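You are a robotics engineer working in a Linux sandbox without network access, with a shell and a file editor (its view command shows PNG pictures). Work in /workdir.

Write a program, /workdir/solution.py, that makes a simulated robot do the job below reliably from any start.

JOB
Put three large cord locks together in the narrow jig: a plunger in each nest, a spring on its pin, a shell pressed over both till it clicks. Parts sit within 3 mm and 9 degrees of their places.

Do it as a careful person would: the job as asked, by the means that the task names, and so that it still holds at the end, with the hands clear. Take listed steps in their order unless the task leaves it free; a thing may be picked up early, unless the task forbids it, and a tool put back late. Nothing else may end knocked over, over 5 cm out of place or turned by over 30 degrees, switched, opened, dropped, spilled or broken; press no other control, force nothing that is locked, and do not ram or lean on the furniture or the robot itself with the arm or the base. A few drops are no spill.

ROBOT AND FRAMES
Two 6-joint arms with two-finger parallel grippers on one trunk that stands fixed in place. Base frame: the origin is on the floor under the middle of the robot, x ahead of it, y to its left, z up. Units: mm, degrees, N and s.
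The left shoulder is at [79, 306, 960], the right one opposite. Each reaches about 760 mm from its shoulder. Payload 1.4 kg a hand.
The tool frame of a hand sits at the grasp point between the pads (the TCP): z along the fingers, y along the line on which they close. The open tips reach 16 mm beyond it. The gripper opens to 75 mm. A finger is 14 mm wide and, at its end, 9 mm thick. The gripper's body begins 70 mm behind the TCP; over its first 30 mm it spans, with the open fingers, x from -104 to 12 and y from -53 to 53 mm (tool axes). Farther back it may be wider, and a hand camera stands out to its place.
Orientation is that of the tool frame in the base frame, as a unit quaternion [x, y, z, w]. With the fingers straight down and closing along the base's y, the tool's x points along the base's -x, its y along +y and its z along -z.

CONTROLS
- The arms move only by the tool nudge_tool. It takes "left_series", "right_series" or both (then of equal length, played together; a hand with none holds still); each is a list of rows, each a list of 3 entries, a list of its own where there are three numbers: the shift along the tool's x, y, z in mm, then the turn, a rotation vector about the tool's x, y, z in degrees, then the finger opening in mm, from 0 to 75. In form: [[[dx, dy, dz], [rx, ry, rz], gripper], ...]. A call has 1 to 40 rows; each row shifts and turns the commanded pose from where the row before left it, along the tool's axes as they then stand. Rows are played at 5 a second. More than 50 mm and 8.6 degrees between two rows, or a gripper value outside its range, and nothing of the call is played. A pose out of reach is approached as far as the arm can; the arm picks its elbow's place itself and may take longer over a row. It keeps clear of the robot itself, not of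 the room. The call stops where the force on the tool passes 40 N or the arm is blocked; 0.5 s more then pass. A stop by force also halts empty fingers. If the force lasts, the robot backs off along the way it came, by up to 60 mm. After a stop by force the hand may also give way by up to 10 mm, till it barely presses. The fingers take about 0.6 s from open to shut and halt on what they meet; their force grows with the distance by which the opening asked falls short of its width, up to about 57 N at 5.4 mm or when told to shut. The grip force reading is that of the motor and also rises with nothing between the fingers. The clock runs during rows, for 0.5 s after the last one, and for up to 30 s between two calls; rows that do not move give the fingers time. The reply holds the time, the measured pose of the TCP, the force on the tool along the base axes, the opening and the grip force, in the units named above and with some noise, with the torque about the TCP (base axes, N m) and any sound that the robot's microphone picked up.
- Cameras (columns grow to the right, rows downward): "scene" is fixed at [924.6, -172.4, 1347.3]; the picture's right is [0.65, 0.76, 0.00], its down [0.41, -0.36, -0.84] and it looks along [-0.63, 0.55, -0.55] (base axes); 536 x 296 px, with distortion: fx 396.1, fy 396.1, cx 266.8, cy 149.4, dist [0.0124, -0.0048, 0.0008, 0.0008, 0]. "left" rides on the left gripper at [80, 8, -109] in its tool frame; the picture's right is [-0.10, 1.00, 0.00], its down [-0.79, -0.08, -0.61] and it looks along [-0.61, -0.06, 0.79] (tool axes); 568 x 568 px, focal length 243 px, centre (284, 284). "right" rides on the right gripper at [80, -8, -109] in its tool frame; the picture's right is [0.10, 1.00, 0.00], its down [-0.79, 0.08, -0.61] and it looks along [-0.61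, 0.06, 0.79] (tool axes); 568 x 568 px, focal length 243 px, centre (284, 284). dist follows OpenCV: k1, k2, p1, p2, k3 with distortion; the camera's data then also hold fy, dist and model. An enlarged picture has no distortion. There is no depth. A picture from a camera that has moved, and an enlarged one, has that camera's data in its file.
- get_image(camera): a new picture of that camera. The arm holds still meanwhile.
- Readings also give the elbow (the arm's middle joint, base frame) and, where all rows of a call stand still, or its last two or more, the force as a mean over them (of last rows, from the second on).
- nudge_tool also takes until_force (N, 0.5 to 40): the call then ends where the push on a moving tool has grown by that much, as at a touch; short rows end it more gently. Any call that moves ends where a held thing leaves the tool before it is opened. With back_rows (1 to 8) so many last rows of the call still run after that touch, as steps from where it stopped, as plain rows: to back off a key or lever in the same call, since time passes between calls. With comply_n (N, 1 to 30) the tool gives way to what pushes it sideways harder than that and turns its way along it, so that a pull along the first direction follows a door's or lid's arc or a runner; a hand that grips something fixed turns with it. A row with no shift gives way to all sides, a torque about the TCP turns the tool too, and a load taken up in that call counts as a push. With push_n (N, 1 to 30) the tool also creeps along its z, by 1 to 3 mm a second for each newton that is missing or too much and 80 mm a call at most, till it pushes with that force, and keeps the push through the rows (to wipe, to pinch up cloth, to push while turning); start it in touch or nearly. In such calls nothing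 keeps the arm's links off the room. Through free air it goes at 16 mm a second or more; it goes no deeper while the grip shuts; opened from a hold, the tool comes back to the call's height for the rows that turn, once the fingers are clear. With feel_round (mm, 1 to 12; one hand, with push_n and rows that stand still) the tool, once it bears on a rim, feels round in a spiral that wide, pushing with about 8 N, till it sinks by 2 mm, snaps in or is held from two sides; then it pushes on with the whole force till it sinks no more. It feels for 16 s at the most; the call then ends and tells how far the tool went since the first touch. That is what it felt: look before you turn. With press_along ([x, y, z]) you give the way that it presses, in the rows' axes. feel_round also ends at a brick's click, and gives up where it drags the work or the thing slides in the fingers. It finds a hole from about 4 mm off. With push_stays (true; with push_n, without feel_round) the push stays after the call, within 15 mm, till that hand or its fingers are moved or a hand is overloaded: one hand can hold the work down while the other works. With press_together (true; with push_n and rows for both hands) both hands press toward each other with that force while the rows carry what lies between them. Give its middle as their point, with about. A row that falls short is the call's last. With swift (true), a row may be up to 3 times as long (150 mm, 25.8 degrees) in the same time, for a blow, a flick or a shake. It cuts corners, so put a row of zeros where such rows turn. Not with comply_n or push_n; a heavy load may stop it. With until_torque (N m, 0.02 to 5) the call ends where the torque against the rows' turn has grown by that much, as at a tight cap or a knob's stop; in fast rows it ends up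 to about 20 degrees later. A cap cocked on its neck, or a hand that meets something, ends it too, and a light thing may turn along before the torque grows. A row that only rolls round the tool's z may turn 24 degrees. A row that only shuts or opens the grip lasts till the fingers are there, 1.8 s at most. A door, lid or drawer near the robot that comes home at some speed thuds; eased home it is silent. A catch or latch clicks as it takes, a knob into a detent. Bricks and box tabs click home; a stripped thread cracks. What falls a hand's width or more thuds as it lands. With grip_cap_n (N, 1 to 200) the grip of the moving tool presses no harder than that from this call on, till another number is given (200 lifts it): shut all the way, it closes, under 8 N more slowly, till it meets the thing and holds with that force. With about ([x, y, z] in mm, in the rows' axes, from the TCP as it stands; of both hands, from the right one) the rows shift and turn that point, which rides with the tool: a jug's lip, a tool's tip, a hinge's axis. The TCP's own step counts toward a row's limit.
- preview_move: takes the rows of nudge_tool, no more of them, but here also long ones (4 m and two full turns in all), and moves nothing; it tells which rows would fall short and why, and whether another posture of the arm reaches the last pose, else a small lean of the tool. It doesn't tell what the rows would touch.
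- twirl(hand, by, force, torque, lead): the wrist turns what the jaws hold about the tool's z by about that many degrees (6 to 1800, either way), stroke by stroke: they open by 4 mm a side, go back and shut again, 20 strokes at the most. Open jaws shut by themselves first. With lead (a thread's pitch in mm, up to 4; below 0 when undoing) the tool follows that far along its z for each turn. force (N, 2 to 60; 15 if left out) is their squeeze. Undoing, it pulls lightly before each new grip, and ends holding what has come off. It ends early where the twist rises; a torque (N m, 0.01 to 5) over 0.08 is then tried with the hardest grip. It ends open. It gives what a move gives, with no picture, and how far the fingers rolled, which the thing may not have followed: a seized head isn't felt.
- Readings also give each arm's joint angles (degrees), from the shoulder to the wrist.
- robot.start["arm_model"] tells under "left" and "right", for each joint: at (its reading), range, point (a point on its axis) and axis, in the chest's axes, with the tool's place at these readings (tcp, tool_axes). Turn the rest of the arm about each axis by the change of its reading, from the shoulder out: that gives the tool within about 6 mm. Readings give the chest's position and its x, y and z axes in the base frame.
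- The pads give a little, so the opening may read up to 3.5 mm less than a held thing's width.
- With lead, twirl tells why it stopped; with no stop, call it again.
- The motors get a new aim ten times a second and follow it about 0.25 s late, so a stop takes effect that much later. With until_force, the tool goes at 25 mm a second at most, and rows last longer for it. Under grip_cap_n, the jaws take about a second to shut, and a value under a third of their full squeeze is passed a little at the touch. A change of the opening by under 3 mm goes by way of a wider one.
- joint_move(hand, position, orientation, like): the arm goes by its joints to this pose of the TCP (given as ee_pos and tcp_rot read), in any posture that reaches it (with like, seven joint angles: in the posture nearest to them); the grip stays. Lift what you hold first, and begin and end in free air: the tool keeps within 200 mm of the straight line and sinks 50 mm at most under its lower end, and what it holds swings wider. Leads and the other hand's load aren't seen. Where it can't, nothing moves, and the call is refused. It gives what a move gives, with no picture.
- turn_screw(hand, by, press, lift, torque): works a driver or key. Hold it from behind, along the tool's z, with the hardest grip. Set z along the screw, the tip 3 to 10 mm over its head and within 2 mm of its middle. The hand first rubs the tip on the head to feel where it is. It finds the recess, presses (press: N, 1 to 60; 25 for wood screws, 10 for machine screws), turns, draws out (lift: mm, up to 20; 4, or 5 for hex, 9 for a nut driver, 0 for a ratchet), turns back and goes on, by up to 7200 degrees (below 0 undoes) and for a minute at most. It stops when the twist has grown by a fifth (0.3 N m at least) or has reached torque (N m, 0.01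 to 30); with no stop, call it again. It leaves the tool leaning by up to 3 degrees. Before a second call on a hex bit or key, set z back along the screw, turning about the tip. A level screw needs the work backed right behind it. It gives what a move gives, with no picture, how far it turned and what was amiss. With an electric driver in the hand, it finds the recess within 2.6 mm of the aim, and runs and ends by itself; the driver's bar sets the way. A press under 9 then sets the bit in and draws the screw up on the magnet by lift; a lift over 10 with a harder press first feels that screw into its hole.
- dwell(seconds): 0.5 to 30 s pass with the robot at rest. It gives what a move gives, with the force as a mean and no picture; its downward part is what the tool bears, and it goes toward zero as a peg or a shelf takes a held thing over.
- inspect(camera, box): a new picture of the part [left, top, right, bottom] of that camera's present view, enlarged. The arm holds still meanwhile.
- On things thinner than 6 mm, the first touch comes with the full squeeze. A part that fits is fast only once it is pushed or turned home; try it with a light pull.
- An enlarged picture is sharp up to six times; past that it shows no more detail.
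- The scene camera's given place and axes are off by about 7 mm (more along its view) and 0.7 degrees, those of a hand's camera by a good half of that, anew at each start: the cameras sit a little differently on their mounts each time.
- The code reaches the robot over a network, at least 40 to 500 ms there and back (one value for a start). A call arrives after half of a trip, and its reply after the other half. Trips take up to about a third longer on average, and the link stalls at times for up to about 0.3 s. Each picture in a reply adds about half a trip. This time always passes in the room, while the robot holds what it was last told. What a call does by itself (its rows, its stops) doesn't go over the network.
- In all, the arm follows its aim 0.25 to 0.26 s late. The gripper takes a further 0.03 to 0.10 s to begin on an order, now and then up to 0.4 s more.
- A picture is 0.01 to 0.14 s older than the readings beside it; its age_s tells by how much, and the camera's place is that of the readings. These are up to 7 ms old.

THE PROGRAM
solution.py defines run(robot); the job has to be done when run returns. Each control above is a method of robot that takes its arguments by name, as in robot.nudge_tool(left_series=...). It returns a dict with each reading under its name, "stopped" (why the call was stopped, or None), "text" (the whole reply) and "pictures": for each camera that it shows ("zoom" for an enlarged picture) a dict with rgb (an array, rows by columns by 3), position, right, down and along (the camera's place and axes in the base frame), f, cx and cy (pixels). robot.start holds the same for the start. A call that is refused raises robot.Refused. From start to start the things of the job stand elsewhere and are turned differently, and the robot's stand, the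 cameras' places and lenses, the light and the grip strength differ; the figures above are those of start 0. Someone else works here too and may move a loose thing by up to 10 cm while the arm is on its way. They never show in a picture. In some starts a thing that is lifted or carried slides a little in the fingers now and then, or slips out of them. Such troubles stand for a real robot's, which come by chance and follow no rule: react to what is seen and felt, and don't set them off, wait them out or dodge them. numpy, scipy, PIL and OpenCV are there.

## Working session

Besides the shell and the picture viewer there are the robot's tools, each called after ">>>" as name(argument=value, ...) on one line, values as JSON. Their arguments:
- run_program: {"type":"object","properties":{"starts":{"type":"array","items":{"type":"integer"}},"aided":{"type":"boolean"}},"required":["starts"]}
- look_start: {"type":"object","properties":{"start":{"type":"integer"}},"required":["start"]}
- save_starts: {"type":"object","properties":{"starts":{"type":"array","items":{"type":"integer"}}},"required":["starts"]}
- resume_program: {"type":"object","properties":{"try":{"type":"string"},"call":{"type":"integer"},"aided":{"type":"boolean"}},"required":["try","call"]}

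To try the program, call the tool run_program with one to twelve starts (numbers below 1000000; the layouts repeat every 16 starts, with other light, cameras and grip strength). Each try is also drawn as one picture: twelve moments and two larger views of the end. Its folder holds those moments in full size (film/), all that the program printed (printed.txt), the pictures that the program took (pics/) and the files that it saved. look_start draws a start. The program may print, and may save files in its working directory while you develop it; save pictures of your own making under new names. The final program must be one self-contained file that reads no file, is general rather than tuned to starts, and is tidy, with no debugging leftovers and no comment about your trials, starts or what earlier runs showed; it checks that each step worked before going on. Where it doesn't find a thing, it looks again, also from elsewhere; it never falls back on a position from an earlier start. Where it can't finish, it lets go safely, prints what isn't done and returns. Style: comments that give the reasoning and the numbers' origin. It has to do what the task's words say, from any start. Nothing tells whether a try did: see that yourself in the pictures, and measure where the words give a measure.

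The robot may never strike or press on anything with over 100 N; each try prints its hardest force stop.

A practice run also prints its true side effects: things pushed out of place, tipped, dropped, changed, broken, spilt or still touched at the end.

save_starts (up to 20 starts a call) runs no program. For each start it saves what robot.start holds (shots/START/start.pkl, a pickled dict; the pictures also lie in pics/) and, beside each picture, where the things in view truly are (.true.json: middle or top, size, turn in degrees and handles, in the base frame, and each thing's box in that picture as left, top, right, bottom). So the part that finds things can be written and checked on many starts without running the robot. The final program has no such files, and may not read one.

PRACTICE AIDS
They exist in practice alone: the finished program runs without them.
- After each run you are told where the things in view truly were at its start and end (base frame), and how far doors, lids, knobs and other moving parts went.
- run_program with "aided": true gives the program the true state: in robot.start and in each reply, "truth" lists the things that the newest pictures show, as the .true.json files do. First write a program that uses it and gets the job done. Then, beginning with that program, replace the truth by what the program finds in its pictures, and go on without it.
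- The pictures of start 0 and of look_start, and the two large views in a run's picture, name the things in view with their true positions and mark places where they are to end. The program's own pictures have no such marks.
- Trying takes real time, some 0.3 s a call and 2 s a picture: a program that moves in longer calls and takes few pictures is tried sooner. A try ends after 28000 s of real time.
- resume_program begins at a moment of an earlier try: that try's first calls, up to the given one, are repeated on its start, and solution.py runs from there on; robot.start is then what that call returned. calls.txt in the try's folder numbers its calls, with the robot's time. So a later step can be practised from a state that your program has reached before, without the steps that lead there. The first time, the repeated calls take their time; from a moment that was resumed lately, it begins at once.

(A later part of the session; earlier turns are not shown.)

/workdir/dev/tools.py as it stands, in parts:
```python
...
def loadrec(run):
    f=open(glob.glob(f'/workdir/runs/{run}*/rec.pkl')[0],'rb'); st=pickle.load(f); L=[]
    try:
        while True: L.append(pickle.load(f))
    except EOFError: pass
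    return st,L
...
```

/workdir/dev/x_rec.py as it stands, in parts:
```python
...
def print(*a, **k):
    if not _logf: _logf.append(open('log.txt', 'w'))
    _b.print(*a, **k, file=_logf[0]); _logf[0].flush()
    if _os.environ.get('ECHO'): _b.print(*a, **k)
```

```bash
cd /workdir; cat dev/p5_kin.py dev/p6_arm.py dev/p7_space.py
```

```text
# ----------------------------------------------------------------------------
# Arm kinematics.
# ----------------------------------------------------------------------------
JOINTS = [0, 1, 3, 4, 5, 6]                   # the third of the seven readings is no joint


def read_pose(reply, hand):
    return pose(Rotation.from_quat(reply[hand + '_tcp_rot']).as_matrix(), reply[hand + '_ee_pos'])


class Chain:
    """An arm: base turn, three parallel pitch joints, then two wrist joints whose axes meet."""

    def __init__(self, start, hand):
        model = start['arm_model'][hand]
        chest = pose(Rotation.from_matrix(np.array(start['chest axes']).T).as_matrix(),
                     start['chest position'])
        at = np.array(model['at'])[JOINTS] * DEG
        axes = unit(np.array(model['axis'])[JOINTS]) @ chest[:3, :3].T
        points = apply(chest, np.array(model['point'])[JOINTS])
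        self.limits = np.array(model['range'])[JOINTS] * DEG
        # Undo the readings to get the axes at zero.
        undo = np.eye(4)
        self.axes, self.points = np.zeros((6, 3)), np.zeros((6, 3))
        for k in range(6):
            self.axes[k], self.points[k] = undo[:3, :3] @ axes[k], apply(undo, points[k])
            undo = screw(self.axes[k], self.points[k], -at[k]) @ undo
        tool = pose(Rotation.from_matrix(np.array(model['tool_axes']).T).as_matrix(), model['tcp'])
        self.tool = undo @ chest @ tool
        # The wrist's centre, and the arm's plane at zero with (out, up) as its coordinates.
        self.wrist = self.points[4] + self.axes[4] * ((self.points[5] - self.points[4]) @ self.axes[4])
        self.out = unit(np.cross(self.axes[1], Z))
        self.flat = [complex((p - self.points[0]) @ self.out, p[2])
                     for p in (*self.points[1:4], self.wrist)]

    def links(self, q):
        frames = [np.eye(4)]
        for k in range(6):
            frames.append(frames[-1] @ screw(self.axes[k], self.points[k], q[k]))
        return frames

    def forward(self, q):
        return self.links(q)[6] @ self.tool

    def jacobian(self, q):
        """The tool's shift and turn (base axes) per radian of each joint."""
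        frames = self.links(q)
        tcp = (frames[6] @ self.tool)[:3, 3]
        axes = np.array([F[:3, :3] @ a for F, a in zip(frames, self.axes)])
        points = np.array([apply(F, p) for F, p in zip(frames, self.points)])
        return np.c_[np.cross(axes, tcp - points), axes].T

    def skeleton(self, q):
        """Shoulder, elbow, forearm's end and wrist centre for joint angles (..., 6)."""
        pitch = np.cumsum(q[..., 1:4], -1)
        flat = self.flat[0] + np.cumsum(np.diff(self.flat) * np.exp(-1j * pitch), -1)
        flat = np.concatenate([np.full_like(flat[..., :1], self.flat[0]), flat], -1)
        way = heading(self.out) + q[..., :1] * np.sign(self.axes[0, 2])
        return np.stack([self.points[0, 0] + flat.real * np.cos(way),
                         self.points[0, 1] + flat.real * np.sin(way), flat.imag], -1)

    def inverse(self, T):
        """Joint angles (elbow up) for tool poses (..., 4, 4), and their least distance from a limit.

        That distance is negative out of reach.
        """
        D = np.asarray(T) @ inv(self.tool)
        wrist = D[..., :3, :3] @ self.wrist + D[..., :3, 3]
        dx, dy = wrist[..., 0] - self.points[0, 0], wrist[..., 1] - self.points[0, 1]
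        turn = np.angle((dx + 1j * dy) * np.exp(-1j * heading(self.out)))
        c, s = np.cos(turn)[..., None], np.sin(turn)[..., None]
        out = c * self.out + s * np.cross(Z, self.out)
        side = np.cross(Z, out)
        roll_axis = D[..., :3, :3] @ self.axes[5]
        # At zero the roll axis lies along the pitch axis: the fifth angle is the one between them.
        start = self.axes[5] @ self.axes[1]
        q5 = np.arccos(np.clip((roll_axis * side).sum(-1) * np.sign(start), -1, 1))
        bend_axis = unit(np.cross(side * np.sign(start), roll_axis))
        bend0 = complex(self.axes[4] @ self.out, self.axes[4, 2])
        pitch = -np.angle(((bend_axis * out).sum(-1) + 1j * bend_axis[..., 2]) / bend0)
        turned = D[..., :3, :3] @ self.axes[4]
        q6 = np.arctan2((np.cross(bend_axis, turned) * roll_axis).sum(-1), (bend_axis * turned).sum(-1))
        shoulder, elbow, fore, centre = self.flat
        span = np.hypot(dx, dy) + 1j * wrist[..., 2] - (centre - fore) * np.exp(-1j * pitch) - shoulder
        a, b, d = abs(elbow - shoulder), abs(fore - elbow), np.abs(span)
        cos_bend = (d * d - a * a - b * b) / (2 * a * b)
        bend = np.arccos(np.clip(cos_bend, -1, 1))
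        upper = np.angle(span) + np.arctan2(b * np.sin(bend), a + b * np.cos(bend))
        q2 = np.angle(elbow - shoulder) - upper
        q3 = np.angle(fore - elbow) - (upper - bend) - q2
        q = np.stack([turn * np.sign(self.axes[0, 2]), q2, q3, pitch - q2 - q3, q5, q6], -1)
        q = (q + np.pi) % (2 * np.pi) - np.pi
        room = np.minimum(q - self.limits[:, 0], self.limits[:, 1] - q).min(-1)
        return q, np.where(cos_bend > 1, (a + b - d) / a - 0.04, room)


# ----------------------------------------------------------------------------
# Cameras and arms.
# ----------------------------------------------------------------------------
# How far an aim must lead its joint to get it moving, from the lag after plain moves.
FRICTION = np.array([0.1, 0.33, 0.0, 0.45, 0.35, 0.4]) * DEG
# N mm per radian that a joint's motor gives for lagging behind its aim, from presses on the jig.
STIFFNESS = np.array([200, 200, 200, 50, 50, 50]) * 1e3


LINK_BALL = np.r_[box(28, 28, 28), 48 * np.eye(3), -48 * np.eye(3)]


class Camera:
    def __init__(self, robot, name, node):
        self.robot, self.name, self.node = robot, name, node
        self.whole = View(robot.start['pictures'][name], node)
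        self.blockers = []

    def look(self, point=None, radius=0.0):
        """A new picture, enlarged till it just holds a ball round the point."""
        size = self.whole.size
        zoom = 0 if point is None else min(size.min() / (2 * radius * self.whole.scale(point)), 6)
        if zoom < 1.15:
            return View(self.robot.get_image(camera=self.name)['pictures'][self.name], self.node, self.blockers)
        half = size / zoom / 2
        middle = np.clip(self.whole.project(point), half, size - half)
        frame = [int(v) for v in np.r_[middle - half, middle + half].round()]
        return View(self.robot.inspect(camera=self.name, box=frame)['pictures']['zoom'], self.node, self.blockers)


class ReadingError:
    """Learns how the tool's true pose differs from its reading: a Gaussian process.

    The sizes come from comparing readings with pictures of the jig: most of the error is a
    constant offset of each joint, a little changes with posture, and about a millimetre is
    backlash, which holds only till the arm has moved on by a centimetre or so.
    """

    def __init__(self, chain):
        self.chain, self.places, self.infos, self.pulls = chain, [], [], []
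        self.solver = None

    def place(self, q, travel):
        T, J = self.chain.forward(q), self.chain.jacobian(q)
        turn_only, frame, tool = J.copy(), np.eye(6), np.kron(np.eye(2), T[:3, :3])
        turn_only[:3], frame[:3, 3:] = 0, -skew(T[:3, 3] - [500, 0, TABLE])
        steady = np.c_[J * 1.6 * DEG, turn_only * 0.5 * DEG, frame @ spread(10, 0.7) ** 0.5,
                       tool @ spread(1.5, 0.15) ** 0.5]
        return q, travel, steady, np.c_[J * 0.07 * DEG, spread(0.5, 0.03) ** 0.5]

    @staticmethod
    def kernel(a, b):
        (qa, sa, fa, ga), (qb, sb, fb, gb) = ([np.array(v) for v in zip(*p)] for p in (a, b))
        alike = np.exp(-0.5 * ((qa[:, None] - qb[None]) ** 2).sum(2) / (32 * DEG) ** 2)
        recent = np.exp(-np.abs(sa[:, None] - sb[None]) / 12)
        return (np.vstack(fa) @ np.vstack(fb).T + np.kron(alike, spread(0.9, 0.2))
                + np.kron(recent, np.ones((6, 6))) * (np.vstack(ga) @ np.vstack(gb).T))

    def add(self, q, travel, info, pull):
        if self.places and travel - self.places[-1][1] < 0.5:
            self.infos[-1], self.pulls[-1] = self.infos[-1] + info, self.pulls[-1] + pull
        else:
            # The first fixes are wide pictures of the jig and stay; of the rest the oldest go.
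            for series, item in ((self.places, self.place(q, travel)), (self.infos, info), (self.pulls, pull)):
                series[:] = series[:8] + series[8:][-50:] + [item]
        self.solver = None

    def predict(self, q, travel):
        here = [self.place(q, travel)]
        prior = self.kernel(here, here)
        if not self.places:
            return np.zeros(6), prior
        if self.solver is None:
            info = block_diag(*self.infos)
            self.solver = np.linalg.solve(np.eye(len(info)) + info @ self.kernel(self.places, self.places),
                                          np.c_[np.concatenate(self.pulls), info])
        k = self.kernel(here, self.places)
        cov = prior - k @ self.solver[:, 1:] @ k.T
        return k @ self.solver[:, 0], (cov + cov.T) / 2 + spread(0.1, 0.02)


class Arm:
    """One arm. `tool` is the node of its true pose; the camera and the fingers hang on it."""

    def __init__(self, robot, hand):
        self.robot, self.hand, self.chain = robot, hand, Chain(robot.start, hand)
        self.error = ReadingError(self.chain)
        self.read = self.aim = read_pose(robot.start, hand)
        self.travel, self.sag = 0.0, np.zeros(6)
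        self.width = self.opening = min(robot.start[hand + '_width'], 75)
        self.given_mount = inv(self.read) @ View(robot.start['pictures'][hand]).read
        self.tool = Node(self.read)
        self.body = Node(np.eye(4), hand_shape(self.width), parent=self.tool)
        self.camera = Camera(robot, hand, Node(self.given_mount, parent=self.tool))
        self.limbs = Node(np.eye(4))
        self.sync(self.read)

    def sync(self, read):
        """Take a new reading, after learning from any fit of the tool since the last one."""
        tool = self.tool
        if tool.cov is not tool.prior_cov:
            after, before = np.linalg.inv(tool.cov), np.linalg.inv(tool.prior_cov)
            self.error.add(self.q, self.travel, after - before,
                           after @ gap(tool.local, self.read) - before @ gap(tool.prior, self.read))
        moved = gap(read, self.read)
        self.travel += max(norm(moved[:3]) + 60 * norm(moved[3:]) - 0.4, 0)
        self.read, self.q = read, self.chain.inverse(read)[0]
        self.offset, cov = self.error.predict(self.q, self.travel)
        tool.reset(nudged(read, self.offset), cov)
        self.limbs.shape = Shape()
        bones = self.chain.skeleton(self.q)
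        for a, b in zip(bones, bones[1:]):
            self.limbs.shape.solid(np.r_[a + LINK_BALL, b + LINK_BALL], edges=False)

    def calibrate(self):
        """Find the camera's true place on the hand from how it sees the fingers, open and nearly shut."""
        mount, tool = self.camera.node, self.tool
        mount.reset(self.given_mount, spread(4, 0.5))
        tool.reset(tool.local, None)
        wide = View(self.robot.start['pictures'][self.hand], mount), Node(np.eye(4), finger_shape(self.width),
                                                                         parent=tool)
        fit([wide], blurs=(6, 4, 2, 1), step=3, seek=10)
        self.grip(14, 4)
        close = self.look(self.tool.T[:3, 3], 36), Node(np.eye(4), finger_shape(self.width), parent=tool)
        close[0].blockers = []
        tool.reset(tool.local, None)
        fit([wide, close], blurs=(4, 2, 1, 1), step=3, seek=3)
        mount.reset(mount.local, None)
        self.sync(self.read)

    def look(self, point=None, radius=0.0):
        view = self.camera.look(point, radius)
        self.sync(view.read @ inv(self.given_mount))
        return view

    def joints(self, goal):
        """The joint readings at which the tool truly has this pose."""
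        q = self.chain.inverse(nudged(goal, -self.offset))[0]
        far = norm(gap(goal, self.tool.T)[:3])
        return self.chain.inverse(nudged(goal, -self.error.predict(q, self.travel + far)[0]))[0]

    def play(self, aims, **options):
        """Send the aims as rows. Returns why the arm was stopped, or None."""
        self.heard = ''
        for first in range(0, len(aims), 40):
            rows = []
            for aim in aims[first:first + 40]:
                step, self.aim = inv(self.aim) @ aim, aim
                rows.append([step[:3, 3].tolist(), (rotvec(step[:3, :3]) / DEG).tolist(), self.opening])
            reply = self.robot.nudge_tool(**{self.hand + '_series': rows}, **options)
            self.reply, self.heard = reply, self.heard + reply['text']
            self.width = reply[self.hand + '_width']
            self.body.shape = hand_shape(self.width)
            self.sync(read_pose(reply, self.hand))
            if reply['stopped']:
                self.aim = self.read
                return reply['stopped']
        return None

    def follow(self, path, force=None, rest=1, **options):
        """Go through joint readings, one a row, each aim leading by the joint's friction.

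        With `force`, the aims lead further, by what makes the tool push with that force.
        """
        lead = np.clip(self.chain.inverse(self.aim)[0] - self.q - self.sag, -FRICTION, FRICTION)
        aims, first, last = [self.aim], self.q, self.q
        for k, q in enumerate(path):
            lead = np.where(np.abs(q - last) > 1e-5, np.sign(q - last) * FRICTION, lead)
            push = 0 if force is None else self.chain.jacobian(q)[:3].T @ force[k] / STIFFNESS
            aim, last = self.chain.forward(q + self.sag + lead + push), q
            step = gap(aim, aims[-1])
            pieces = int(max(norm(step[:3]) / 48, norm(step[3:]) / (8.4 * DEG))) + 1
            aims += [nudged(aims[-1], step * (i + 1) / pieces) for i in range(pieces)]
        stopped = self.play(aims[1:] + aims[-1:] * rest, **options)
        if not stopped and force is None:
            # What is left of the lag after a real move is sag, which changes slowly with posture.
            left = np.clip(last - self.q, -0.6 * DEG, 0.6 * DEG)
            self.sag += 0.6 * left * (np.abs(last - first) > 0.6 * DEG)
        return stopped

    def line(self, start, goal, pace):
        """Joint readings along a straight line between true poses, `pace` mm a row."""
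        a, b = self.chain.forward(start), self.chain.forward(self.joints(goal))
        step = gap(b, a)
        count = int(max(norm(step[:3]) / pace, norm(step[3:]) / (6 * DEG))) + 1
        return list(self.chain.inverse(np.array([nudged(a, step * (k + 1) / count) for k in range(count)]))[0])

    def go(self, goal, pace=8.0, **options):
        return self.follow(self.line(self.q, goal, pace), **options)

    def trim(self, goal, pace=3.0):
        """A fine move. Wrist joints that would have to turn less than their slack stay as they are."""
        J, want = self.chain.jacobian(self.q), self.joints(goal) - self.q
        still = (np.abs(want) < 0.35 * DEG) & (np.arange(6) >= 3)
        want[:3] += np.linalg.solve(J[:3, :3], J[:3] @ (want * still))
        want[still] = 0
        count = int(norm(J[:3] @ want) / pace) + 1
        return self.follow([self.q + want * (k + 1) / count for k in range(count)])

    def grip(self, opening, rows=2):
        self.opening = float(opening)
        return self.play([self.aim] * rows)


# ----------------------------------------------------------------------------
# Keeping clear of things.
# ----------------------------------------------------------------------------
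def prism(T, x, y, z, pad=0.0):
    """The planes of a box that is carried down to the floor: what clears it may rise straight up."""
    planes = [[1, 0, 0, -x[1]], [-1, 0, 0, x[0]], [0, 1, 0, -y[1]], [0, -1, 0, y[0]], [0, 0, 1, -z[1]]]
    return (np.array(planes) - [0, 0, 0, pad]) @ inv(T)


def prism_round(node, pad=0.0):
    """The upright prism that holds a node's shape, turned like its flattest axis."""
    axes = node.T[:3, :3].T
    frame = pose(rot(Z * heading(axes[np.abs(axes[:, 2]).argmin()])), node.T[:3, 3])
    corners = apply(inv(frame) @ node.T, node.shape.corners)
    return prism(frame, *np.c_[corners.min(0), corners.max(0)], pad)


def leaflet_prism(T, pad):
    planes = [[1, 0, 0, -210], [-1, 0, 0, -210], [0, -0.867, 0.498, -83.7], [0, 0.988, 0.155, -95.3], [0, 0, 1, -265]]
    return (np.array(planes) - [0, 0, 0, pad]) @ inv(T)


@functools.cache
def hand_balls(width):
    """The hand as balls (x, y, z, radius) in the tool frame.

    The eyes guide only the fingertips, so farther back the radii grow by what 1.5 degrees would make.
    """
    points = []
    for z in (16, 14, 11.5, 9, 6, 3, 0, -4, -8, -11.3, -17, -24, -31, -38, -44, -50):
        back, front, inner, outer = (np.interp(z, FINGER[:, 0], FINGER[:, k]) for k in range(1, 5))
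        sides = width / 2 + np.array([inner, outer])
        points.append(grid(np.linspace(back, front, 3 if z > 5 else 5), np.r_[sides, -sides], [z]))
    points.append(grid(np.linspace(-104, 12, 9), np.linspace(-53, 53, 9), [-70]))
    points.append(grid(np.linspace(-104, 12, 3), np.linspace(-53, 53, 3), [-100]))
    points = np.concatenate(points)
    radii = 0.026 * np.maximum(np.linalg.norm(points - [0, 0, FINGER_TIP], axis=1) - 8, 0)
    camera = [[80, 8, -109, 21], [80, -8, -109, 21], [55, 0, -112, 17], [30, 0, -115, 17]]
    wrist = [[-44, 0, z, 46] for z in (-120, -150, -180)]
    return np.r_[np.c_[points, radii], camera, wrist]


class Space:
    """The room's obstacles as convex prisms. Floors are those that fingertips may come close to."""

    def __init__(self, floors, others):
        self.floors, self.planes = len(floors), np.array([*floors, *others], np.float32)

    def gaps(self, points):
        """(..., 3) -> (..., obstacle): distance from each, a little low near its edges."""
        points = np.asarray(points, np.float32)
        return functools.reduce(np.maximum, (points @ p[:, :3].T + p[:, 3] for p in self.planes.transpose(1, 0, 2)))

    def hand(self, tools, balls):
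        """For tool poses (n, 4, 4): how far the fingertips stay off the floors, and all else off all."""
        points = balls[:, :3] @ tools[:, :3, :3].transpose(0, 2, 1) + tools[:, None, :3, 3]
        gaps = self.gaps(points) - balls[:, 3:].astype(np.float32)
        tips = (balls[:, 2] > 0) & (balls[:, 3] < 1)
        floor = gaps[:, tips, :self.floors].min((1, 2))
        gaps[:, tips, :self.floors] = np.inf
        return floor, gaps.min((1, 2))

    def links(self, chain, q):
        """How far the forearm and the wrist stay off all, for joint angles (n, 6)."""
        _, elbow, fore, wrist = np.moveaxis(chain.skeleton(q), 1, 0)
        return self.gaps([elbow, (2 * elbow + fore) / 3, (elbow + 2 * fore) / 3, fore, wrist]).min((0, 2)) - 55

    def near(self, point, reach):
        """Without the obstacles that are out of reach of a point."""
        keep = self.gaps(point) < reach
        keep[:self.floors] = True
        return Space(self.planes[:self.floors], self.planes[keep][self.floors:])


# Out of the way of the other arm and of the scene camera: drawn in, raised and turned outward.
PARKED = {'left': np.array([-50, -10, 95, 78, 90, 0]) * DEG, 'right': np.array([50, -10, 95, 78, 90, 0]) * DEG}


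def joint_line(chain, a, b, pace):
    """Joint angles evenly from a to b, so that the tool goes about `pace` mm a row."""
    far = norm(chain.forward(a)[:3, 3] - chain.forward(b)[:3, 3])
    count = int(max(far / pace, np.abs(b - a).max() / (0.2 * pace * DEG))) + 1
    return a + (b - a) * np.linspace(0, 1, count + 1)[1:, None]


def route(arm, goal, space, load=None, pace=30.0):
    """Joint readings that take the arm to the readings `goal`: up, across and down, as low as is safe."""
    chain = arm.chain
    balls = hand_balls(round(max(arm.width, arm.opening)))
    if load is not None:
        balls = np.r_[balls, np.c_[apply(load.local, box(*load.kind.half)), np.ones(8)]]

    def raised(q, z):
        T = chain.forward(q)
        rise = max(z - T[2, 3], 0)
        steps = np.linspace(0, rise, int(rise / (0.6 * pace)) + 2)
        path, room = chain.inverse(np.array([shift(0, 0, s) @ T for s in steps]))
        return path[:max(int(np.cumprod(room > 2 * DEG).sum()), 1)]

    def clearance(path):
        tools = np.array([nudged(chain.forward(q), arm.offset) for q in path])
        return min(np.min(space.hand(tools, balls)), space.links(chain, path).min())

    best = None
    for z in TABLE + np.array([45, 60, 80, 105, 140, 190, 250]):
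        up, down = raised(arm.q, z), raised(goal, z)[::-1]
        drawn_in = [np.r_[q[0], PARKED[arm.hand][1:]] for q in (up[-1], down[0])]
        for stops in [[]] + ([drawn_in[:1], drawn_in[1:], drawn_in] if z > TABLE + 100 else []):
            corners = [up[-1], *stops, down[0]]
            room = min(clearance(np.r_[[a], joint_line(chain, a, b, 10)]) for a, b in zip(corners, corners[1:]))
            # Corners are cut by a few mm on the move, so the arm rests for a row at each.
            across = [q for a, b in zip(corners, corners[1:]) for q in (a, *joint_line(chain, a, b, pace))]
            path = [*up[1:], *across, *down]
            if room >= 12:
                return path
            if best is None or room > best[0]:
                best = room, path
    return best[1] if best[0] > 3 else None
```

```bash
cd /workdir; cat dev/p8_find.py dev/p9_bench.py dev/e7.py dev/x_rec.py dev/x_exp.py dev/tools.py dev/env.py; ls runs
```

```text
# ----------------------------------------------------------------------------
# Finding the board and the jig.
# ----------------------------------------------------------------------------
def colours(rgb):
    """Soft masks: the green mat, the brown board and the dark grey of the jig."""
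    r, g, b = (cv2.GaussianBlur(rgb.astype(np.float32), (0, 0), 0.7) + 5).transpose(2, 0, 1)
    light = (r + g + b) / 3
    green = np.clip(((g - r) / light - 0.10) / 0.12, 0, 1)
    brown = np.clip(((r - g) / light - 0.08) / 0.10, 0, 1) * np.clip(((g - b) / light + 0.02) / 0.08, 0, 1)
    grey = (np.clip((0.30 - (np.abs(g - r) + np.abs(g - b)) / light) / 0.12, 0, 1)
            * np.clip((170 - light) / 40, 0, 1))
    return green, brown, grey


def slab_guesses(view, inner, outer, z, half, count):
    """Poses on the table of a rectangle, z high, that has the colour `inner` with `outer` round it."""
    cell, reach = 5.0, 130
    steps = np.arange(-reach, reach + 1) * cell
    guesses, scores = [], []
    size = (2 * np.round(np.array(half) / cell) + 1).astype(int)
    for yaw in np.arange(0, 180, 4) * DEG:
        # Squares round the middle of the arms' common reach, along the rectangle's own axes.
        points = apply(pose(rot(Z * yaw), [450, 0, z]), grid(steps, steps, [0.0])).reshape(len(steps), -1, 3)
        uv = view.project(points)
        a, b = (view.sample(m, uv) * view.inside(uv) for m in (inner, outer))
        within, around = ([cv2.boxFilter(m, -1, tuple(int(n) for n in s[::-1]), normalize=False) for m in (a, b)]
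                          for s in (size, size + 6))
        rim = np.prod(size + 6) - np.prod(size)
        score = within[0] / np.prod(size) + (0.5 * (around[1] - within[1]) - (around[0] - within[0])) / rim
        for i, j in zip(*np.nonzero((score == cv2.dilate(score, np.ones((9, 9)))) & (score > 0.3))):
            guesses.append([*points[i, j, :2], yaw / DEG * 2])
            scores.append(score[i, j])
    if not guesses:
        return []
    guesses = np.array(guesses)
    return [pose(rot(Z * guesses[k, 2] / 2 * DEG), [*guesses[k, :2], 0])
            for k in peaks(guesses, np.array(scores), 30, count)]


def on_level(T, shape, mm=15.0, deg=8.0):
    """A node that is free to slide and turn on the level where it stands."""
    return Node(T, shape, spread([mm, mm, 0.01], [0.01, 0.01, deg]))


def slide_fit(views, body, span, span_deg, others=()):
    """Search round a body's pose on its level with the cameras held still, then fit it."""
    probes = [p for p in (Probe(v, body, others, 2, 3.0) for v in views) if p.n >= 20]
    if not probes:
        return 0.0
    centre = body.T[:3, 3]
    step = max(1.5 / probes[0].view.scale(centre), span / 12)
    moves = grid(*[np.arange(-span, span + 0.1, step)] * 2, np.linspace(-span_deg, span_deg, 13) * DEG)
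    R = Rotation.from_rotvec(moves[:, 2:] * Z).as_matrix().transpose(0, 2, 1)
    scores = 0
    for p in probes:
        pick = np.linspace(0, p.n - 1, 120).astype(int)
        scores = scores + p.view.match((p.points[pick] - centre) @ R + centre + (moves * [1, 1, 0])[:, None],
                                       p.directions[pick] @ R, max(1, round(0.7 * step * p.view.scale(centre))))
    start, results = body.T, []
    pairs = [(p.view.frozen(), body) for p in probes]
    for k in peaks(moves * [1, 1, 100], scores, 2.5 * step, 3):
        body.reset(nudged(start, np.r_[moves[k, :2], 0, 0, 0, moves[k, 2]]), body.prior_cov)
        results.append((mean_support(fit(pairs, others, (2.5, 1.5, 1), 4.0)), body.local))
    support, T = max(results, key=lambda r: r[0])
    body.reset(T, body.prior_cov)
    return support


class Unfinished(Exception):
    """The job cannot go on."""


class Bench:
    """The robot's picture of its work place. All poses are reckoned from the jig's."""

    def __init__(self, robot):
        self.arms = [Arm(robot, hand) for hand in ('left', 'right')]
        self.scene = Camera(robot, 'scene', Node(View(robot.start['pictures']['scene']).read))
        self.blockers = [Node(np.eye(4), block(*CROSS_BAR))] + [n for a in self.arms for n in (a.body, a.limbs)]
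        for camera in (self.scene, *(a.camera for a in self.arms)):
            camera.blockers = self.blockers
        self.jig = self.board = self.leaflet = None
        self.parts = []

    def survey(self):
        for arm in self.arms:
            arm.calibrate()
            arm.follow(joint_line(arm.chain, arm.q, PARKED[arm.hand], 35))
        if not self.find_jig(self.scene):
            raise Unfinished('the jig was not found')
        self.blockers += [Node(self.jig.T, block(*SIDEBOARD)), Node(self.jig.T @ NEXT_LEAFLET, LEAFLET)]
        self.anchor()

    def find_jig(self, camera):
        """The brown board stands out best. The jig is about 138 mm behind it."""
        whole = camera.look()
        green, brown, _ = colours(whole.rgb)
        for guess in slab_guesses(whole, brown, green, TABLE + BOARD_TOP, (110, 64), 3):
            view, found = camera.look(guess[:3, 3] + TABLE * Z, 170), []
            for turn in HALF_TURN:
                board = on_level(shift(0, 0, TABLE) @ guess @ pose(turn), BOARD)
                support = slide_fit([view], board, 30, 8)
                jig = on_level(board.T @ shift(0, 138, 0), JIG_PLAIN)
                found.append((support + slide_fit([view], jig, 45, 10, [board]), board, jig))
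            print([round(f[0], 2) for f in found])
            support, self.board, self.jig = max(found, key=lambda f: f[0])
            if support > 0.9:
                return True
        return False

    def anchor(self):
        """Settle the scene camera, the jig and the board together; from then on the jig is given."""
        cam, jig, board = self.scene.node, self.jig, self.board
        cam.reset(cam.local, spread(8, 0.8))
        jig.shape = JIG
        views = [self.scene.look(T[:3, 3], 70) for T in (jig.T, board.T)]
        pairs = [(v, b) for v in views for b in (board, jig)]
        probes = fit(pairs, blurs=(4, 3, 2, 1))
        print('anchor', [round(p.support(), 2) for p in probes], [p.n for p in probes])
        jig.reset(jig.local, None)
        fit(pairs, blurs=(2, 1))
        self.anchor_views = views
def run(robot,old=None):
    R=Rec(robot,old); B=Bench(R); B.survey(); J=B.jig.T
    print('jig',J[:3,3],heading(J[:,0])/DEG,'board',showgap(inv(J)@B.board.T,np.eye(4)))
    for n in(B.scene.node,B.board): n.reset(n.local,None)
    seen={}
    def note():
        for t in R.last[2].get('truth',[]):
            if 'large lock' in t['name']: seen[(t['name'],tuple(t['centre']))]=t
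    sc=B.scene; sc.look(); note()
    pts=apply(J,grid(np.arange(*WORK[0],20),np.arange(*WORK[1],20),[10])); uv=sc.whole.project(pts); ok=sc.whole.inside(uv)&~View.blocked(type('V',(),dict(blockers=B.blockers,cam=sc.node)),pts)
    lo,hi=uv[ok].min(0)-6,uv[ok].max(0)+6; size=sc.whole.size/3; n=np.ceil((hi-lo-20)/(size-20)).astype(int)
    for c in grid(*[np.linspace(l+s/2,h-s/2,k) for l,h,s,k in zip(lo,hi,size,n)]):
        c=np.clip(c,size/2,sc.whole.size-size/2); R.inspect(camera='scene',box=[int(v) for v in np.r_[c-size/2,c+size/2].round()]); note()
    floors=[prism(J,*MAT,(0,0))]
    space=Space(floors,[prism(J,(-300,280),(-300,100),(0,45)),prism(J,*SIDEBOARD,20),prism(J,(-270,270),(30,400),(0,270)),leaflet_prism(J@NEXT_LEAFLET,10),prism(np.eye(4),*CROSS_BAR,5)])
    for arm in B.arms:
        for target in ([0,-60,0],[170,-40,0]) if arm.hand=='left' else ([60,-60,0],):
            P=apply(J,target); best=None
            az=heading(arm.chain.points[0]-P)
            for d in(260,330,400):
                for tilt in(0,-12,-25):
                    for da in(0,-25,25):
                        Rm=down(az/DEG+da,tilt); M=arm.given_mount; T=pose(Rm,P-Rm@M[:3,2]*d-Rm@M[:3,3]); q,room=arm.chain.inverse(T)
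                        if room>5*DEG and q[2]>40*DEG and space.hand(T[None],hand_balls(60))[1][0]>25 and best is None: best=q
            if best is None: print('no view',arm.hand,target); continue
            arm.opening=60.; path=route(arm,best,space)
            if path is None: print('no route'); continue
            print(arm.hand,target,len(path),arm.follow(path))
            v=arm.look(); note(); print('fix',register(v,arm.tool,[B.jig,B.board],7 if not arm.error.places else 2),showgap(arm.tool.T,arm.tool.prior))
            arm.look(P,150); note()
        arm.follow(route(arm,PARKED[arm.hand],space))
    for t in list(seen.values()):
        print(t['name'],t['centre'],t['yaw'],t['tilt']); sc.look(np.array(t['centre']),30)


# ---- development only: record and replay -----------------------------------
import pickle as _pk, os as _os, time as _time, traceback as _tb
class Rec:
    """Records all calls. With `old`, the first `upto` replies come from that log."""
    def __init__(s, robot, old=None, upto=None):
        s.r = robot; s.n = 0; s.old = []; s.live = robot is not None
        if old:
            f = open(old, 'rb'); s.start = _pk.load(f)
            try:
                while upto is None or len(s.old) < upto: s.old.append(_pk.load(f))
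            except EOFError: pass
        else: s.start = robot.start
        s.Refused = robot.Refused if robot is not None else type('Refused', (Exception,), {})
        if s.live: s.f = open('rec.pkl', 'wb'); _pk.dump(dict(s.start), s.f)
        s.t = 0
    def __getattr__(s, name):
        def call(**k):
            if s.n < len(s.old):
                nm, ko, r = s.old[s.n]
                if nm != name or k.get('camera') != ko.get('camera') or set(k) != set(ko): raise SystemExit(f'replay diverged at {s.n + 1}: {name} {list(k)} {k.get("camera")} vs {nm} {list(ko)} {ko.get("camera")}')
                k = ko
            elif not s.live: raise SystemExit('end of log')
            else: r = dict(getattr(s.r, name)(**k))
            s.n += 1; s.t = r.get('time', s.t); s.last = (name, k, r)
            if s.live: _pk.dump((name, k, r), s.f); s.f.flush()
            return r
        return call
def showgap(A, B):
    d = gap(A, B); return f'{d[:3].round(1)} {(d[3:] / DEG).round(1)}'
def draw(view, bodies, up=1, gamma=0.7, step=5, crop=None):
    im = (255 * (view.rgb / 255.) ** gamma).astype(np.uint8); im = cv2.resize(im, None, fx=up, fy=up, interpolation=cv2.INTER_CUBIC)
    for b in bodies:
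        p = b.shape.probe(view, b, bodies, 4, step)
        if not p.n: continue
        s = p.pull(np.zeros(p.n), 1.0)[1]
        for (u, v), k in zip(getattr(p, 'marks', p.uv), np.resize(s, len(getattr(p, 'marks', p.uv)))):
            cv2.circle(im, (int(round(((u + .5) * up - .5) * 8)), int(round(((v + .5) * up - .5) * 8))), 6, (255, 255, 0) if k > .5 else (255, 0, 0), -1, cv2.LINE_AA, 3)
    if crop is not None: im = im[crop[1] * up:crop[3] * up, crop[0] * up:crop[2] * up]
    return im
np.set_printoptions(precision=2, suppress=True, linewidth=220)
import builtins as _b
_logf = []
def print(*a, **k):
    if not _logf: _logf.append(open('log.txt', 'w'))
    _b.print(*a, **k, file=_logf[0]); _logf[0].flush()
    if _os.environ.get('ECHO'): _b.print(*a, **k)
def down(yaw,tilt=0,side=0):
    c,s=np.cos(yaw*DEG),np.sin(yaw*DEG)
    x=np.array([c,s,0]); z=np.array([0,0,-1.]); y=np.cross(z,x)
    return np.c_[x,y,z]@rot([0,tilt*DEG,0])@rot([side*DEG,0,0])
def jgo(a,T,**k):
    q=a.joints(T); n=int(max(abs(q-a.q).max()/DEG/6,norm(gap(T,a.tool.T)[:3])/35))+1
    s=a.follow([a.q+(q-a.q)*(i+1)/n for i in range(n)],**k)
    if s: print('STOP',s)
def up(a,z=830):
    T=a.tool.T.copy()
    if T[2,3]<z-5: T[2,3]=z; a.go(T,20,rest=0)
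def over(a,T,z=830):
    up(a,z); H=T.copy(); H[2,3]=max(z,T[2,3]); jgo(a,H,rest=0); a.go(T,15)
def calibrate(a,R):
    v0=View(R.start['pictures'][a.hand],a.camera.node); f0=Node(np.eye(4),finger_shape(R.start[a.hand+'_width']),parent=a.tool)
    a.camera.node.reset(a.given_mount,spread(4,.5))
    p=fit([(v0,f0)],blurs=(6,4,2,1),step=3,seek=10)
    a.opening=14.; a.grip(14,4); v=a.look(apply(a.tool.T,[0,0,0]),36); f=Node(np.eye(4),finger_shape(a.width),parent=a.tool); v.blockers=[]
    p=fit([(v,f),(v0,f0)],blurs=(4,2,1,1),step=3,seek=3); print(a.hand,'mount',showgap(a.camera.node.local,a.given_mount),[round(x.support(),2) for x in p],np.sqrt(np.diag(a.camera.node.cov))*[1,1,1,57,57,57])
    a.camera.node.reset(a.camera.node.local,None); a.tool.reset(a.tool.prior,a.tool.prior_cov)
def save(name,views,bodies):
    cv2.imwrite(name+'.png',np.hstack([draw(v,bodies) for v in views])[...,::-1])
import json,glob,pickle,os,sys
from PIL import Image
def loadpic(run,n,cam=None):
    if isinstance(run,str) and run.startswith('shots'): f=f'/workdir/{run}/pics/000_{cam}.png'
    else: f=sorted(glob.glob(f'/workdir/runs/{run}*/pics/{n:03d}_{cam or "*"}.png'))[0]
    p=json.load(open(f[:-4]+'.json')); p['rgb']=np.array(Image.open(f).convert('RGB')); return p
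def draw(view,bodies,up=1,gamma=0.7,step=5,crop=None):
    im=(255*(view.rgb/255.)**gamma).astype(np.uint8); im=cv2.resize(im,None,fx=up,fy=up,interpolation=cv2.INTER_CUBIC)
    for b in bodies:
        p=b.shape.probe(view,b,bodies,4,step)
        if not p.n: continue
        s=p.pull(np.zeros(p.n),1.0)[1]
        for (u,v),k in zip(p.uv,s):
            cv2.circle(im,(int(round(((u+.5)*up-.5)*8)),int(round(((v+.5)*up-.5)*8))),6,(255,255,0) if k>.5 else (255,0,0),-1,cv2.LINE_AA,3)
    if crop is not None: im=im[crop[1]*up:crop[3]*up,crop[0]*up:crop[2]*up]
    return im
def sheet(ims,cols=3,out='/workdir/pics/m.png',size=None):
    if size: ims=[cv2.resize(i,(size,int(size*i.shape[0]/i.shape[1])),interpolation=cv2.INTER_AREA) for i in ims]
    w=max(i.shape[1] for i in ims); h=max(i.shape[0] for i in ims)
    W=np.zeros((h*((len(ims)+cols-1)//cols),w*min(cols,len(ims)),3),np.uint8)
    for k,i in enumerate(ims):
        if i.ndim==2: i=np.dstack([i]*3)
        W[(k//cols)*h:(k//cols)*h+i.shape[0],(k%cols)*w:(k%cols)*w+i.shape[1]]=i
    Image.fromarray(W).save(out)
np.set_printoptions(precision=2,suppress=True,linewidth=170)
from scipy.spatial import cKDTree
def calib(pairs,P,free,blurs=(4,3,2,1.5,1,1),others=(),sig=2.0,verbose=True):
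    """bodies have .make(P)->Shape"""
    bodies=list({id(b):b for b in [b for _,b in pairs]+list(others)}.values())
    nodes=list({id(n):n for v,b in pairs for n in (v.cam,b) if n.info is not None}.values())
    slot={id(n):slice(6*k,6*k+6) for k,n in enumerate(nodes)}; N=6*len(nodes); size=N+len(free); P0=dict(P)
    for blur in blurs:
        makers={b.make for b in bodies}
        base={m:m(P) for m in makers}
        for b in bodies: b.shape=base[b.make]
        eps=0.05
        pert={m:[m(dict(P,**{k:P[k]+eps})) for k in free] for m in makers}
        probes=[p for p in (Probe(v,b,bodies,2.5*blur+2,4) for v,b in pairs) if p.n]
        H0,g0,rows=np.zeros((size,size)),np.zeros(size),[]
        for n in nodes: H0[slot[id(n)],slot[id(n)]]=n.info; g0[slot[id(n)]]=n.info@gap(n.prior,n.T)
        for k,name in enumerate(free): H0[N+k,N+k]=1/sig**2; g0[N+k]=(P0[name]-P[name])/sig**2
        for p in probes:
            J=np.zeros((p.n,size))
            for n,part in((p.body,p.by_body),(p.view.cam,p.by_cam)):
                if n.info is not None: J[:,slot[id(n)]]=part
            bi=inv(p.body.T); eye=apply(bi,p.view.cam.T[:3,3]); loc=apply(bi,p.points); pl=p.by_body[:,:3]@p.body.T[:3,:3]
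            for k,s in enumerate(pert[p.body.make]):
                if s.edges.shape==p.body.shape.edges.shape and np.allclose(s.edges,p.body.shape.edges): continue
                a,b,n0,n1=s.edges.transpose(1,0,2); sight=unit(eye-(a+b)/2); f0,f1=(n0*sight).sum(1),(n1*sight).sum(1)
                seen=(f0*f1<0)|(s.sharp&(np.minimum(f0,f1)>0.1)); a=a[seen]; d=b[seen]-a
                t=np.clip(((loc[:,None]-a)*d).sum(2)/(d*d).sum(1),0,1); q=a+t[...,None]*d-loc[:,None]
                dist=np.linalg.norm(q,axis=2); j=dist.argmin(1); q=q[np.arange(p.n),j]
                J[:,N+k]=np.where(dist.min(1)<1.5,np.clip((q*pl).sum(1)/eps,-3*np.linalg.norm(pl,axis=1),3*np.linalg.norm(pl,axis=1)),0)
            rows.append(J)
        d=np.zeros(size)
        for _ in range(8):
            H,g=H0.copy(),g0.copy()
            for p,J in zip(probes,rows):
                t,s=p.pull(J@d,blur); JW=J.T*(s/max(2.,blur)**2); H+=JW@J; g+=JW@t
            d=np.linalg.solve(H,g)
        for n in nodes: n.T=nudged(n.T,d[slot[id(n)]])
        for k,name in enumerate(free): P[name]+=d[N+k]
    sd=np.sqrt(np.diag(np.linalg.inv(H)))[N:]
    for b in bodies: b.shape=b.make(P)
    if verbose:
        print(' '.join(f'{k}={P[k]:.2f}({s:.2f})' for k,s in zip(free,sd)))
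        print('support',[round(Probe(v,b,bodies,4).support(),2) for v,b in pairs])
def body(make,P,T,**k):
    b=Node(T,make(P),**k); b.make=make; return b
def showgap(A,B):
    d=gap(A,B); return f'{d[:3].round(1)} {(d[3:]/DEG).round(2)}'
def loadlog(run):
    return pickle.load(open(glob.glob(f'/workdir/runs/{run}*/log.pkl')[0],'rb'))
def pic_of(l): return list(l[4]['pictures'].values())[0]
def loadrec(run):
    f=open(glob.glob(f'/workdir/runs/{run}*/rec.pkl')[0],'rb'); st=pickle.load(f); L=[]
    try:
        while True: L.append(pickle.load(f))
    except EOFError: pass
    return st,L
def plot(series,title='',w=520,h=380,lines=False):
    im=np.full((h,w,3),255,np.uint8); xs=np.concatenate([s[0] for s in series]); ys=np.concatenate([s[1] for s in series])
    x0,x1,y0,y1=xs.min(),xs.max()+1e-9,ys.min(),ys.max()+1e-9
    P=lambda x,y:(int(45+(x-x0)/(x1-x0)*(w-60)),int(h-25-(y-y0)/(y1-y0)*(h-50)))
    def ticks(a,b):
        s=10**np.floor(np.log10((b-a)/4)); s*=[k for k in(1,2,5,10) if (b-a)/(s*k)<9][0]; return np.arange(np.ceil(a/s),b/s)*s
    for t in ticks(x0,x1): cv2.line(im,P(t,y0),P(t,y1),(220,220,220)); cv2.putText(im,f'{t:.3g}',(P(t,y0)[0]-10,h-8),0,.38,(0,0,0))
    for t in ticks(y0,y1): cv2.line(im,P(x0,t),P(x1,t),(220,220,220)); cv2.putText(im,f'{t:.3g}',(2,P(x0,t)[1]+4),0,.38,(0,0,0))
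    for s,c in zip(series,[(220,0,0),(0,150,0),(0,0,220),(0,0,0),(200,0,200),(0,170,170)]*9):
        p=[P(x,y) for x,y in zip(*s)]
        for a in p: cv2.circle(im,a,2,c,-1)
        if lines: cv2.polylines(im,[np.array(p)],False,c)
    cv2.putText(im,title,(50,15),0,.5,(0,0,0)); return im
JT=[(462,466,0),(586,145,-45),(551,180,-45),(551,39,-45),(621,39,-45),(657,74,-45),(586,3,-45),(566,-62,-90),(551,110,-45),(621,180,-45),(586,3,-45),(462,416,0),(616,88,-90),(462,416,0),(462,416,0),(586,3,-45)]
def jig_true(k): x,y,a=JT[k%16]; return pose(rot(Z*a*DEG),[x,y,740])
def shot(k): return pickle.load(open(f'/workdir/shots/{k}/start.pkl','rb'))
def truth(k):
    out={}
    for c in('scene','left','right'):
        for t in json.load(open(f'/workdir/shots/{k}/pics/000_{c}.true.json'))['things']: out[(t['name'],tuple(t.get('centre',t.get('top',()))))]=t
    return list(out.values())
def wire(im,view,T,shape,up=1,col=(255,0,255)):
    for a,b,_,_ in shape.edges:
        p=apply(T,a+(b-a)*np.linspace(0,1,30)[:,None]); p=p[apply(inv(view.cam.T),p)[:,2]>20]
        if len(p)>1: cv2.polylines(im,[(((view.project(p)+.5)*up-.5).clip(-1e4,1e4)*8).astype(np.int32)],False,col,1,cv2.LINE_AA,3)
import glob as _g
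for _f in sorted(_g.glob('/workdir/dev/p[0-9]*_*.py'))+['/workdir/dev/tools.py']:
    exec(compile(open(_f).read(),_f,'exec'))
002_start0
003_start16
004_start0
005_start6
006_start0
007_start0
008_start0
008_start32
009_start0
010_start0
011_start1
011_start7
012_start0
012_start10
012_start11
012_start12
012_start13
012_start2
012_start3
012_start4
012_start5
012_start6
012_start8
012_start9
013_start14
013_start15
```

View /workdir/start0/pics/000_scene.png

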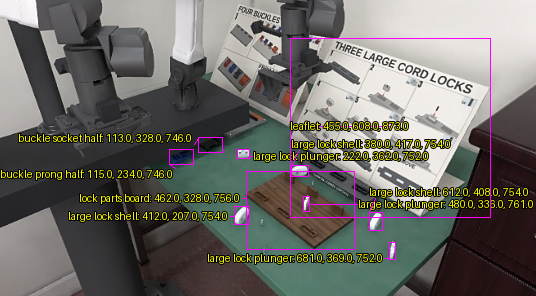

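```bash
cd /workdir; for d in runs/011_start1 runs/012_start0 runs/012_start3 runs/012_start5 runs/012_start9 runs/012_start12; do echo == $d; cat $d/log.txt | cut -c1-150; done; grep -c "large lock" runs/01[123]*/log.txt
```

```text
== runs/011_start1
== runs/012_start0
[1.91, 1.02]
anchor [0.98, 0.93, 0.95, 0.99] [184, 614, 578, 62]
jig [453.26 464.55 740.  ] 0.24407492519779966 board [   0.7 -138.6    0. ] [-0. -0. -0.]
left [0, -60, 0] 17 None
fix 0.9636184425292317 [-9.9  1.2  5.2] [ 1.  -1.   0.9]
left [170, -40, 0] 10 None
fix 0.9353077910527028 [-0.7 -4.7 -2.8] [ 0.2 -0.2  0.4]
no view right [60, -60, 0]
large lock plunger [222.0, 362.0, 752.0] -124.0 0
large lock plunger [480.0, 336.0, 761.0] -63.0 0
large lock spring [453.0, 229.0, 748.0] 167.0 0
large lock plunger [681.0, 369.0, 752.0] 119.0 0
large lock spring [431.0, 408.0, 748.0] 160.0 0
large lock shell [612.0, 408.0, 754.0] -77.0 7
large lock shell [380.0, 417.0, 754.0] 70.0 7
large lock shell [412.0, 207.0, 754.0] 105.0 7
large lock spring [513.0, 182.0, 748.0] -180.0 0
== runs/012_start3
[1.21, 1.8]
anchor [0.92, 0.94, 0.91, 0.96] [225, 482, 530, 98]
jig [554.94  48.28 740.  ] -45.32714468144163 board [   1.  -138.7    0. ] [-0.  -0.  -0.1]
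left [0, -60, 0] 29 None
fix 0.9804215635731576 [ 5.4 15.   3.5] [-1.1  1.8 -2.9]
left [170, -40, 0] 16 None
fix 0.9657591938093593 [-0.3  3.6 -2.4] [ 0.2 -0.  -0.2]
right [60, -60, 0] 15 None
fix 0.9593912198955346 [4.6 4.8 0.8] [-0.8  1.2  1.1]
large lock plunger [356.0, -90.0, 755.0] -134.0 90
large lock spring [338.0, 93.0, 748.0] -122.0 0
large lock plunger [586.0, -228.0, 752.0] 72.0 0
large lock spring [334.0, 10.0, 748.0] 81.0 0
large lock plunger [604.0, -92.0, 752.0] -106.0 0
large lock spring [544.0, -118.0, 757.0] 66.0 0
large lock shell [458.0, -203.0, 754.0] -88.0 7
large lock shell [317.0, -56.0, 754.0] -159.0 7
large lock shell [430.0, -27.0, 763.0] -18.0 7
== runs/012_start5
[1.02, 1.79]
anchor [0.91, 0.93, 0.91, 0.94] [239, 515, 521, 208]
jig [646.98  78.68 740.  ] -44.751643461058826 board [  14.7 -112.2    0. ] [-0.  -0.   4.2]
left [0, -60, 0] 28 None
fix 0.9531937234679285 [-11.4   4.4   4.4] [-0.5 -0.2  0.4]
left [170, -40, 0] 7 None
fix 0.9160393878375394 [-0.1  1.8 -1.6] [0.1 0.  0.2]
right [60, -60, 0] 17 None
fix 0.9357653305577963 [-10.3   3.1   3.9] [ 1.2 -1.4 -1. ]
large lock plunger [422.0, 15.0, 752.0] -127.0 0
large lock plunger [437.0, -49.0, 752.0] -170.0 0
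large lock plunger [564.0, 52.0, 761.0] -53.0 0
large lock shell [515.0, -166.0, 754.0] -119.0 7
large lock shell [557.0, -192.0, 754.0] 111.0 7
large lock shell [414.0, 72.0, 754.0] -75.0 7
large lock spring [455.0, 53.0, 748.0] -23.0 0
large lock spring [486.0, 221.0, 748.0] -178.0 0
large lock spring [677.0, -93.0, 742.0] -132.0 90
== runs/012_start9
[1.07, 1.83]
anchor [0.94, 0.88, 0.92, 0.84] [203, 573, 565, 138]
jig [613.93 171.79 740.  ] -44.372617014434226 board [   0.9 -138.5    0. ] [-0.  0. -0.]
left [0, -60, 0] 29 None
fix 0.9058630327933391 [-7.5 -9.8  3.2] [ 1.4 -0.6  1.1]
left [170, -40, 0] 12 None
fix 0.8633346053298429 [-1.5  3.  -1.4] [0.2 0.2 0.4]
right [60, -60, 0] 14 None
fix 0.9698463667677053 [ -2.8 -14.8   0.6] [-1.3 -0.3 -0.1]
large lock plunger [479.0, -27.0, 752.0] 116.0 0
large lock plunger [358.0, 292.0, 752.0] -168.0 0
large lock plunger [473.0, 2.0, 743.0] 164.0 90
large lock shell [569.0, -76.0, 754.0] -126.0 7
large lock shell [652.0, 27.0, 746.0] 11.0 90
large lock shell [555.0, 182.0, 754.0] 175.0 7
large lock spring [496.0, 194.0, 757.0] -130.0 0
large lock spring [450.0, 235.0, 748.0] 102.0 0
large lock spring [467.0, -64.0, 748.0] -158.0 0
== runs/012_start12
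[1.01, 1.84]
anchor [0.9, 0.95, 0.91, 0.99] [222, 222, 374, 78]
jig [616.62  85.56 740.  ] -90.09383654862386 board [   0.7 -138.2    0. ] [-0. -0. -0.]
left [0, -60, 0] 21 None
fix 0.9670178989414704 [-0.1 -1.7  1.9] [-1.6  0.7 -1.2]
left [170, -40, 0] 8 None
fix 0.9506373190569776 [ 0.1  0.6 -2.5] [ 0.3  0.2 -0.2]
right [60, -60, 0] 15 None
fix 0.9629596132075411 [-3.7 -5.1  3.8] [ 1.1  0.4 -1.3]
large lock plunger [371.0, -52.0, 752.0] -81.0 0
large lock plunger [379.0, 11.0, 752.0] 36.0 0
large lock plunger [524.0, -145.0, 752.0] 161.0 0
large lock shell [391.0, 192.0, 754.0] -98.0 7
large lock shell [565.0, 174.0, 746.0] 91.0 90
large lock shell [342.0, 73.0, 754.0] 42.0 7
large lock spring [518.0, 286.0, 748.0] -34.0 0
large lock spring [533.0, 214.0, 748.0] 24.0 0
large lock spring [557.0, -113.0, 748.0] 78.0 0
runs/012_start0/log.txt:9
runs/012_start10/log.txt:9
runs/012_start11/log.txt:9
runs/012_start12/log.txt:9
runs/012_start13/log.txt:9
runs/012_start2/log.txt:9
runs/012_start3/log.txt:9
runs/012_start4/log.txt:9
runs/012_start5/log.txt:9
runs/012_start6/log.txt:9
runs/012_start8/log.txt:9
runs/012_start9/log.txt:9
runs/013_start14/log.txt:9
runs/013_start15/log.txt:9cat: runs/011_start1/log.txt: No such file or directory
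```

```bash
cd /workdir/dev; cat > t30.py <<'E'
from env import *
st,L=loadrec('012_start0')
for i,(n,k,r) in enumerate(L): print(i,n,k.get('camera'),k.get('box'), len(r.get('truth',[])))
print([t for t in L[-1][2]['truth']])
E
python t30.py; ls /workdir/pics | head -50
```

```text
0 nudge_tool None None 10
1 inspect left [219, 204, 351, 336] 11
2 nudge_tool None None 12
3 nudge_tool None None 12
4 inspect right [212, 213, 346, 347] 11
5 nudge_tool None None 11
6 get_image scene None 11
7 inspect scene [163, 134, 433, 283] 14
8 inspect scene [286, 154, 388, 210] 12
9 inspect scene [242, 177, 353, 238] 13
10 get_image scene None 13
11 inspect scene [152, 110, 330, 208] 12
12 inspect scene [152, 155, 330, 253] 14
13 inspect scene [152, 197, 330, 296] 13
14 inspect scene [275, 110, 454, 208] 12
15 inspect scene [275, 155, 454, 253] 12
16 inspect scene [275, 197, 454, 296] 11
17 nudge_tool None None 10
18 get_image left None 13
19 inspect left [172, 171, 389, 388] 13
20 nudge_tool None None 13
21 get_image left None 12
22 inspect left [171, 171, 388, 388] 12
23 nudge_tool None None 13
24 nudge_tool None None 13
25 inspect scene [201, 129, 290, 178] 13
26 inspect scene [264, 179, 353, 229] 14
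27 inspect scene [220, 200, 309, 249] 14
28 inspect scene [350, 227, 439, 276] 13
29 inspect scene [270, 160, 359, 209] 13
30 inspect scene [333, 198, 422, 247] 13
31 inspect scene [258, 147, 347, 196] 13
32 inspect scene [199, 192, 289, 242] 14
33 inspect scene [221, 227, 311, 276] 13
[{'name': 'large lock plunger', 'centre': [222.0, 362.0, 752.0], 'size': [31.0, 6.0, 24.0], 'yaw': -124.0, 'tilt': 0, 'foot_top_z': [740.0, 764.0]}, {'name': 'large lock spring', 'centre': [513.0, 182.0, 748.0], 'size': [5.0, 5.0, 17.0], 'yaw': -180.0, 'tilt': 0, 'foot_top_z': [740.0, 757.0]}, {'name': 'large lock plunger', 'centre': [480.0, 336.0, 761.0], 'size': [31.0, 6.0, 24.0], 'yaw': -63.0, 'tilt': 0, 'foot_top_z': [749.0, 773.0]}, {'name': 'large lock plunger', 'centre': [681.0, 369.0, 752.0], 'size': [31.0, 6.0, 24.0], 'yaw': 119.0, 'tilt': 0, 'foot_top_z': [740.0, 764.0]}, {'name': 'large lock spring', 'centre': [431.0, 408.0, 748.0], 'size': [5.0, 5.0, 17.0], 'yaw': 160.0, 'tilt': 0, 'foot_top_z': [740.0, 757.0]}, {'name': 'large lock shell', 'centre': [612.0, 408.0, 754.0], 'size': [42.0, 13.0, 28.0], 'yaw': -77.0, 'tilt': 7, 'foot_top_z': [738.0, 770.0]}, {'name': 'large lock shell', 'centre': [380.0, 417.0, 754.0], 'size': [42.0, 13.0, 28.0], 'yaw': 70.0, 'tilt': 7, 'foot_top_z': [738.0, 770.0]}, {'name': 'large lock shell', 'centre': [412.0, 207.0, 754.0], 'size': [42.0, 13.0, 28.0], 'yaw': 105.0, 'tilt': 7, 'foot_top_z': [738.0, 770.0]}, {'name': 'leaflet', 'centre': [455.0, 608.0, 873.0], 'size': [420.0, 193.0, 265.0], 'yaw': -2.0, 'tilt': 0, 'foot_top_z': [740.0, 1005.0]}, {'name': 'buckle socket half', 'centre': [113.0, 328.0, 746.0], 'size': [47.0, 12.0, 51.0], 'yaw': 2.0, 'tilt': 90, 'foot_top_z': [740.0, 752.0]}, {'name': 'leaflet', 'centre': [-25.0, 659.0, 873.0], 'size':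 [420.0, 193.0, 265.0], 'yaw': 0.0, 'tilt': 0, 'foot_top_z': [740.0, 1005.0]}, {'name': 'buckle prong half', 'centre': [115.0, 234.0, 746.0], 'size': [39.0, 12.0, 56.0], 'yaw': -8.0, 'tilt': 90, 'foot_top_z': [740.0, 752.0]}, {'name': 'lock parts board', 'centre': [462.0, 328.0, 756.0], 'size': [220.0, 128.0, 32.0], 'yaw': 0.0, 'tilt': 0, 'foot_top_z': [740.0, 771.0]}]
all_scene.png
m.png
```

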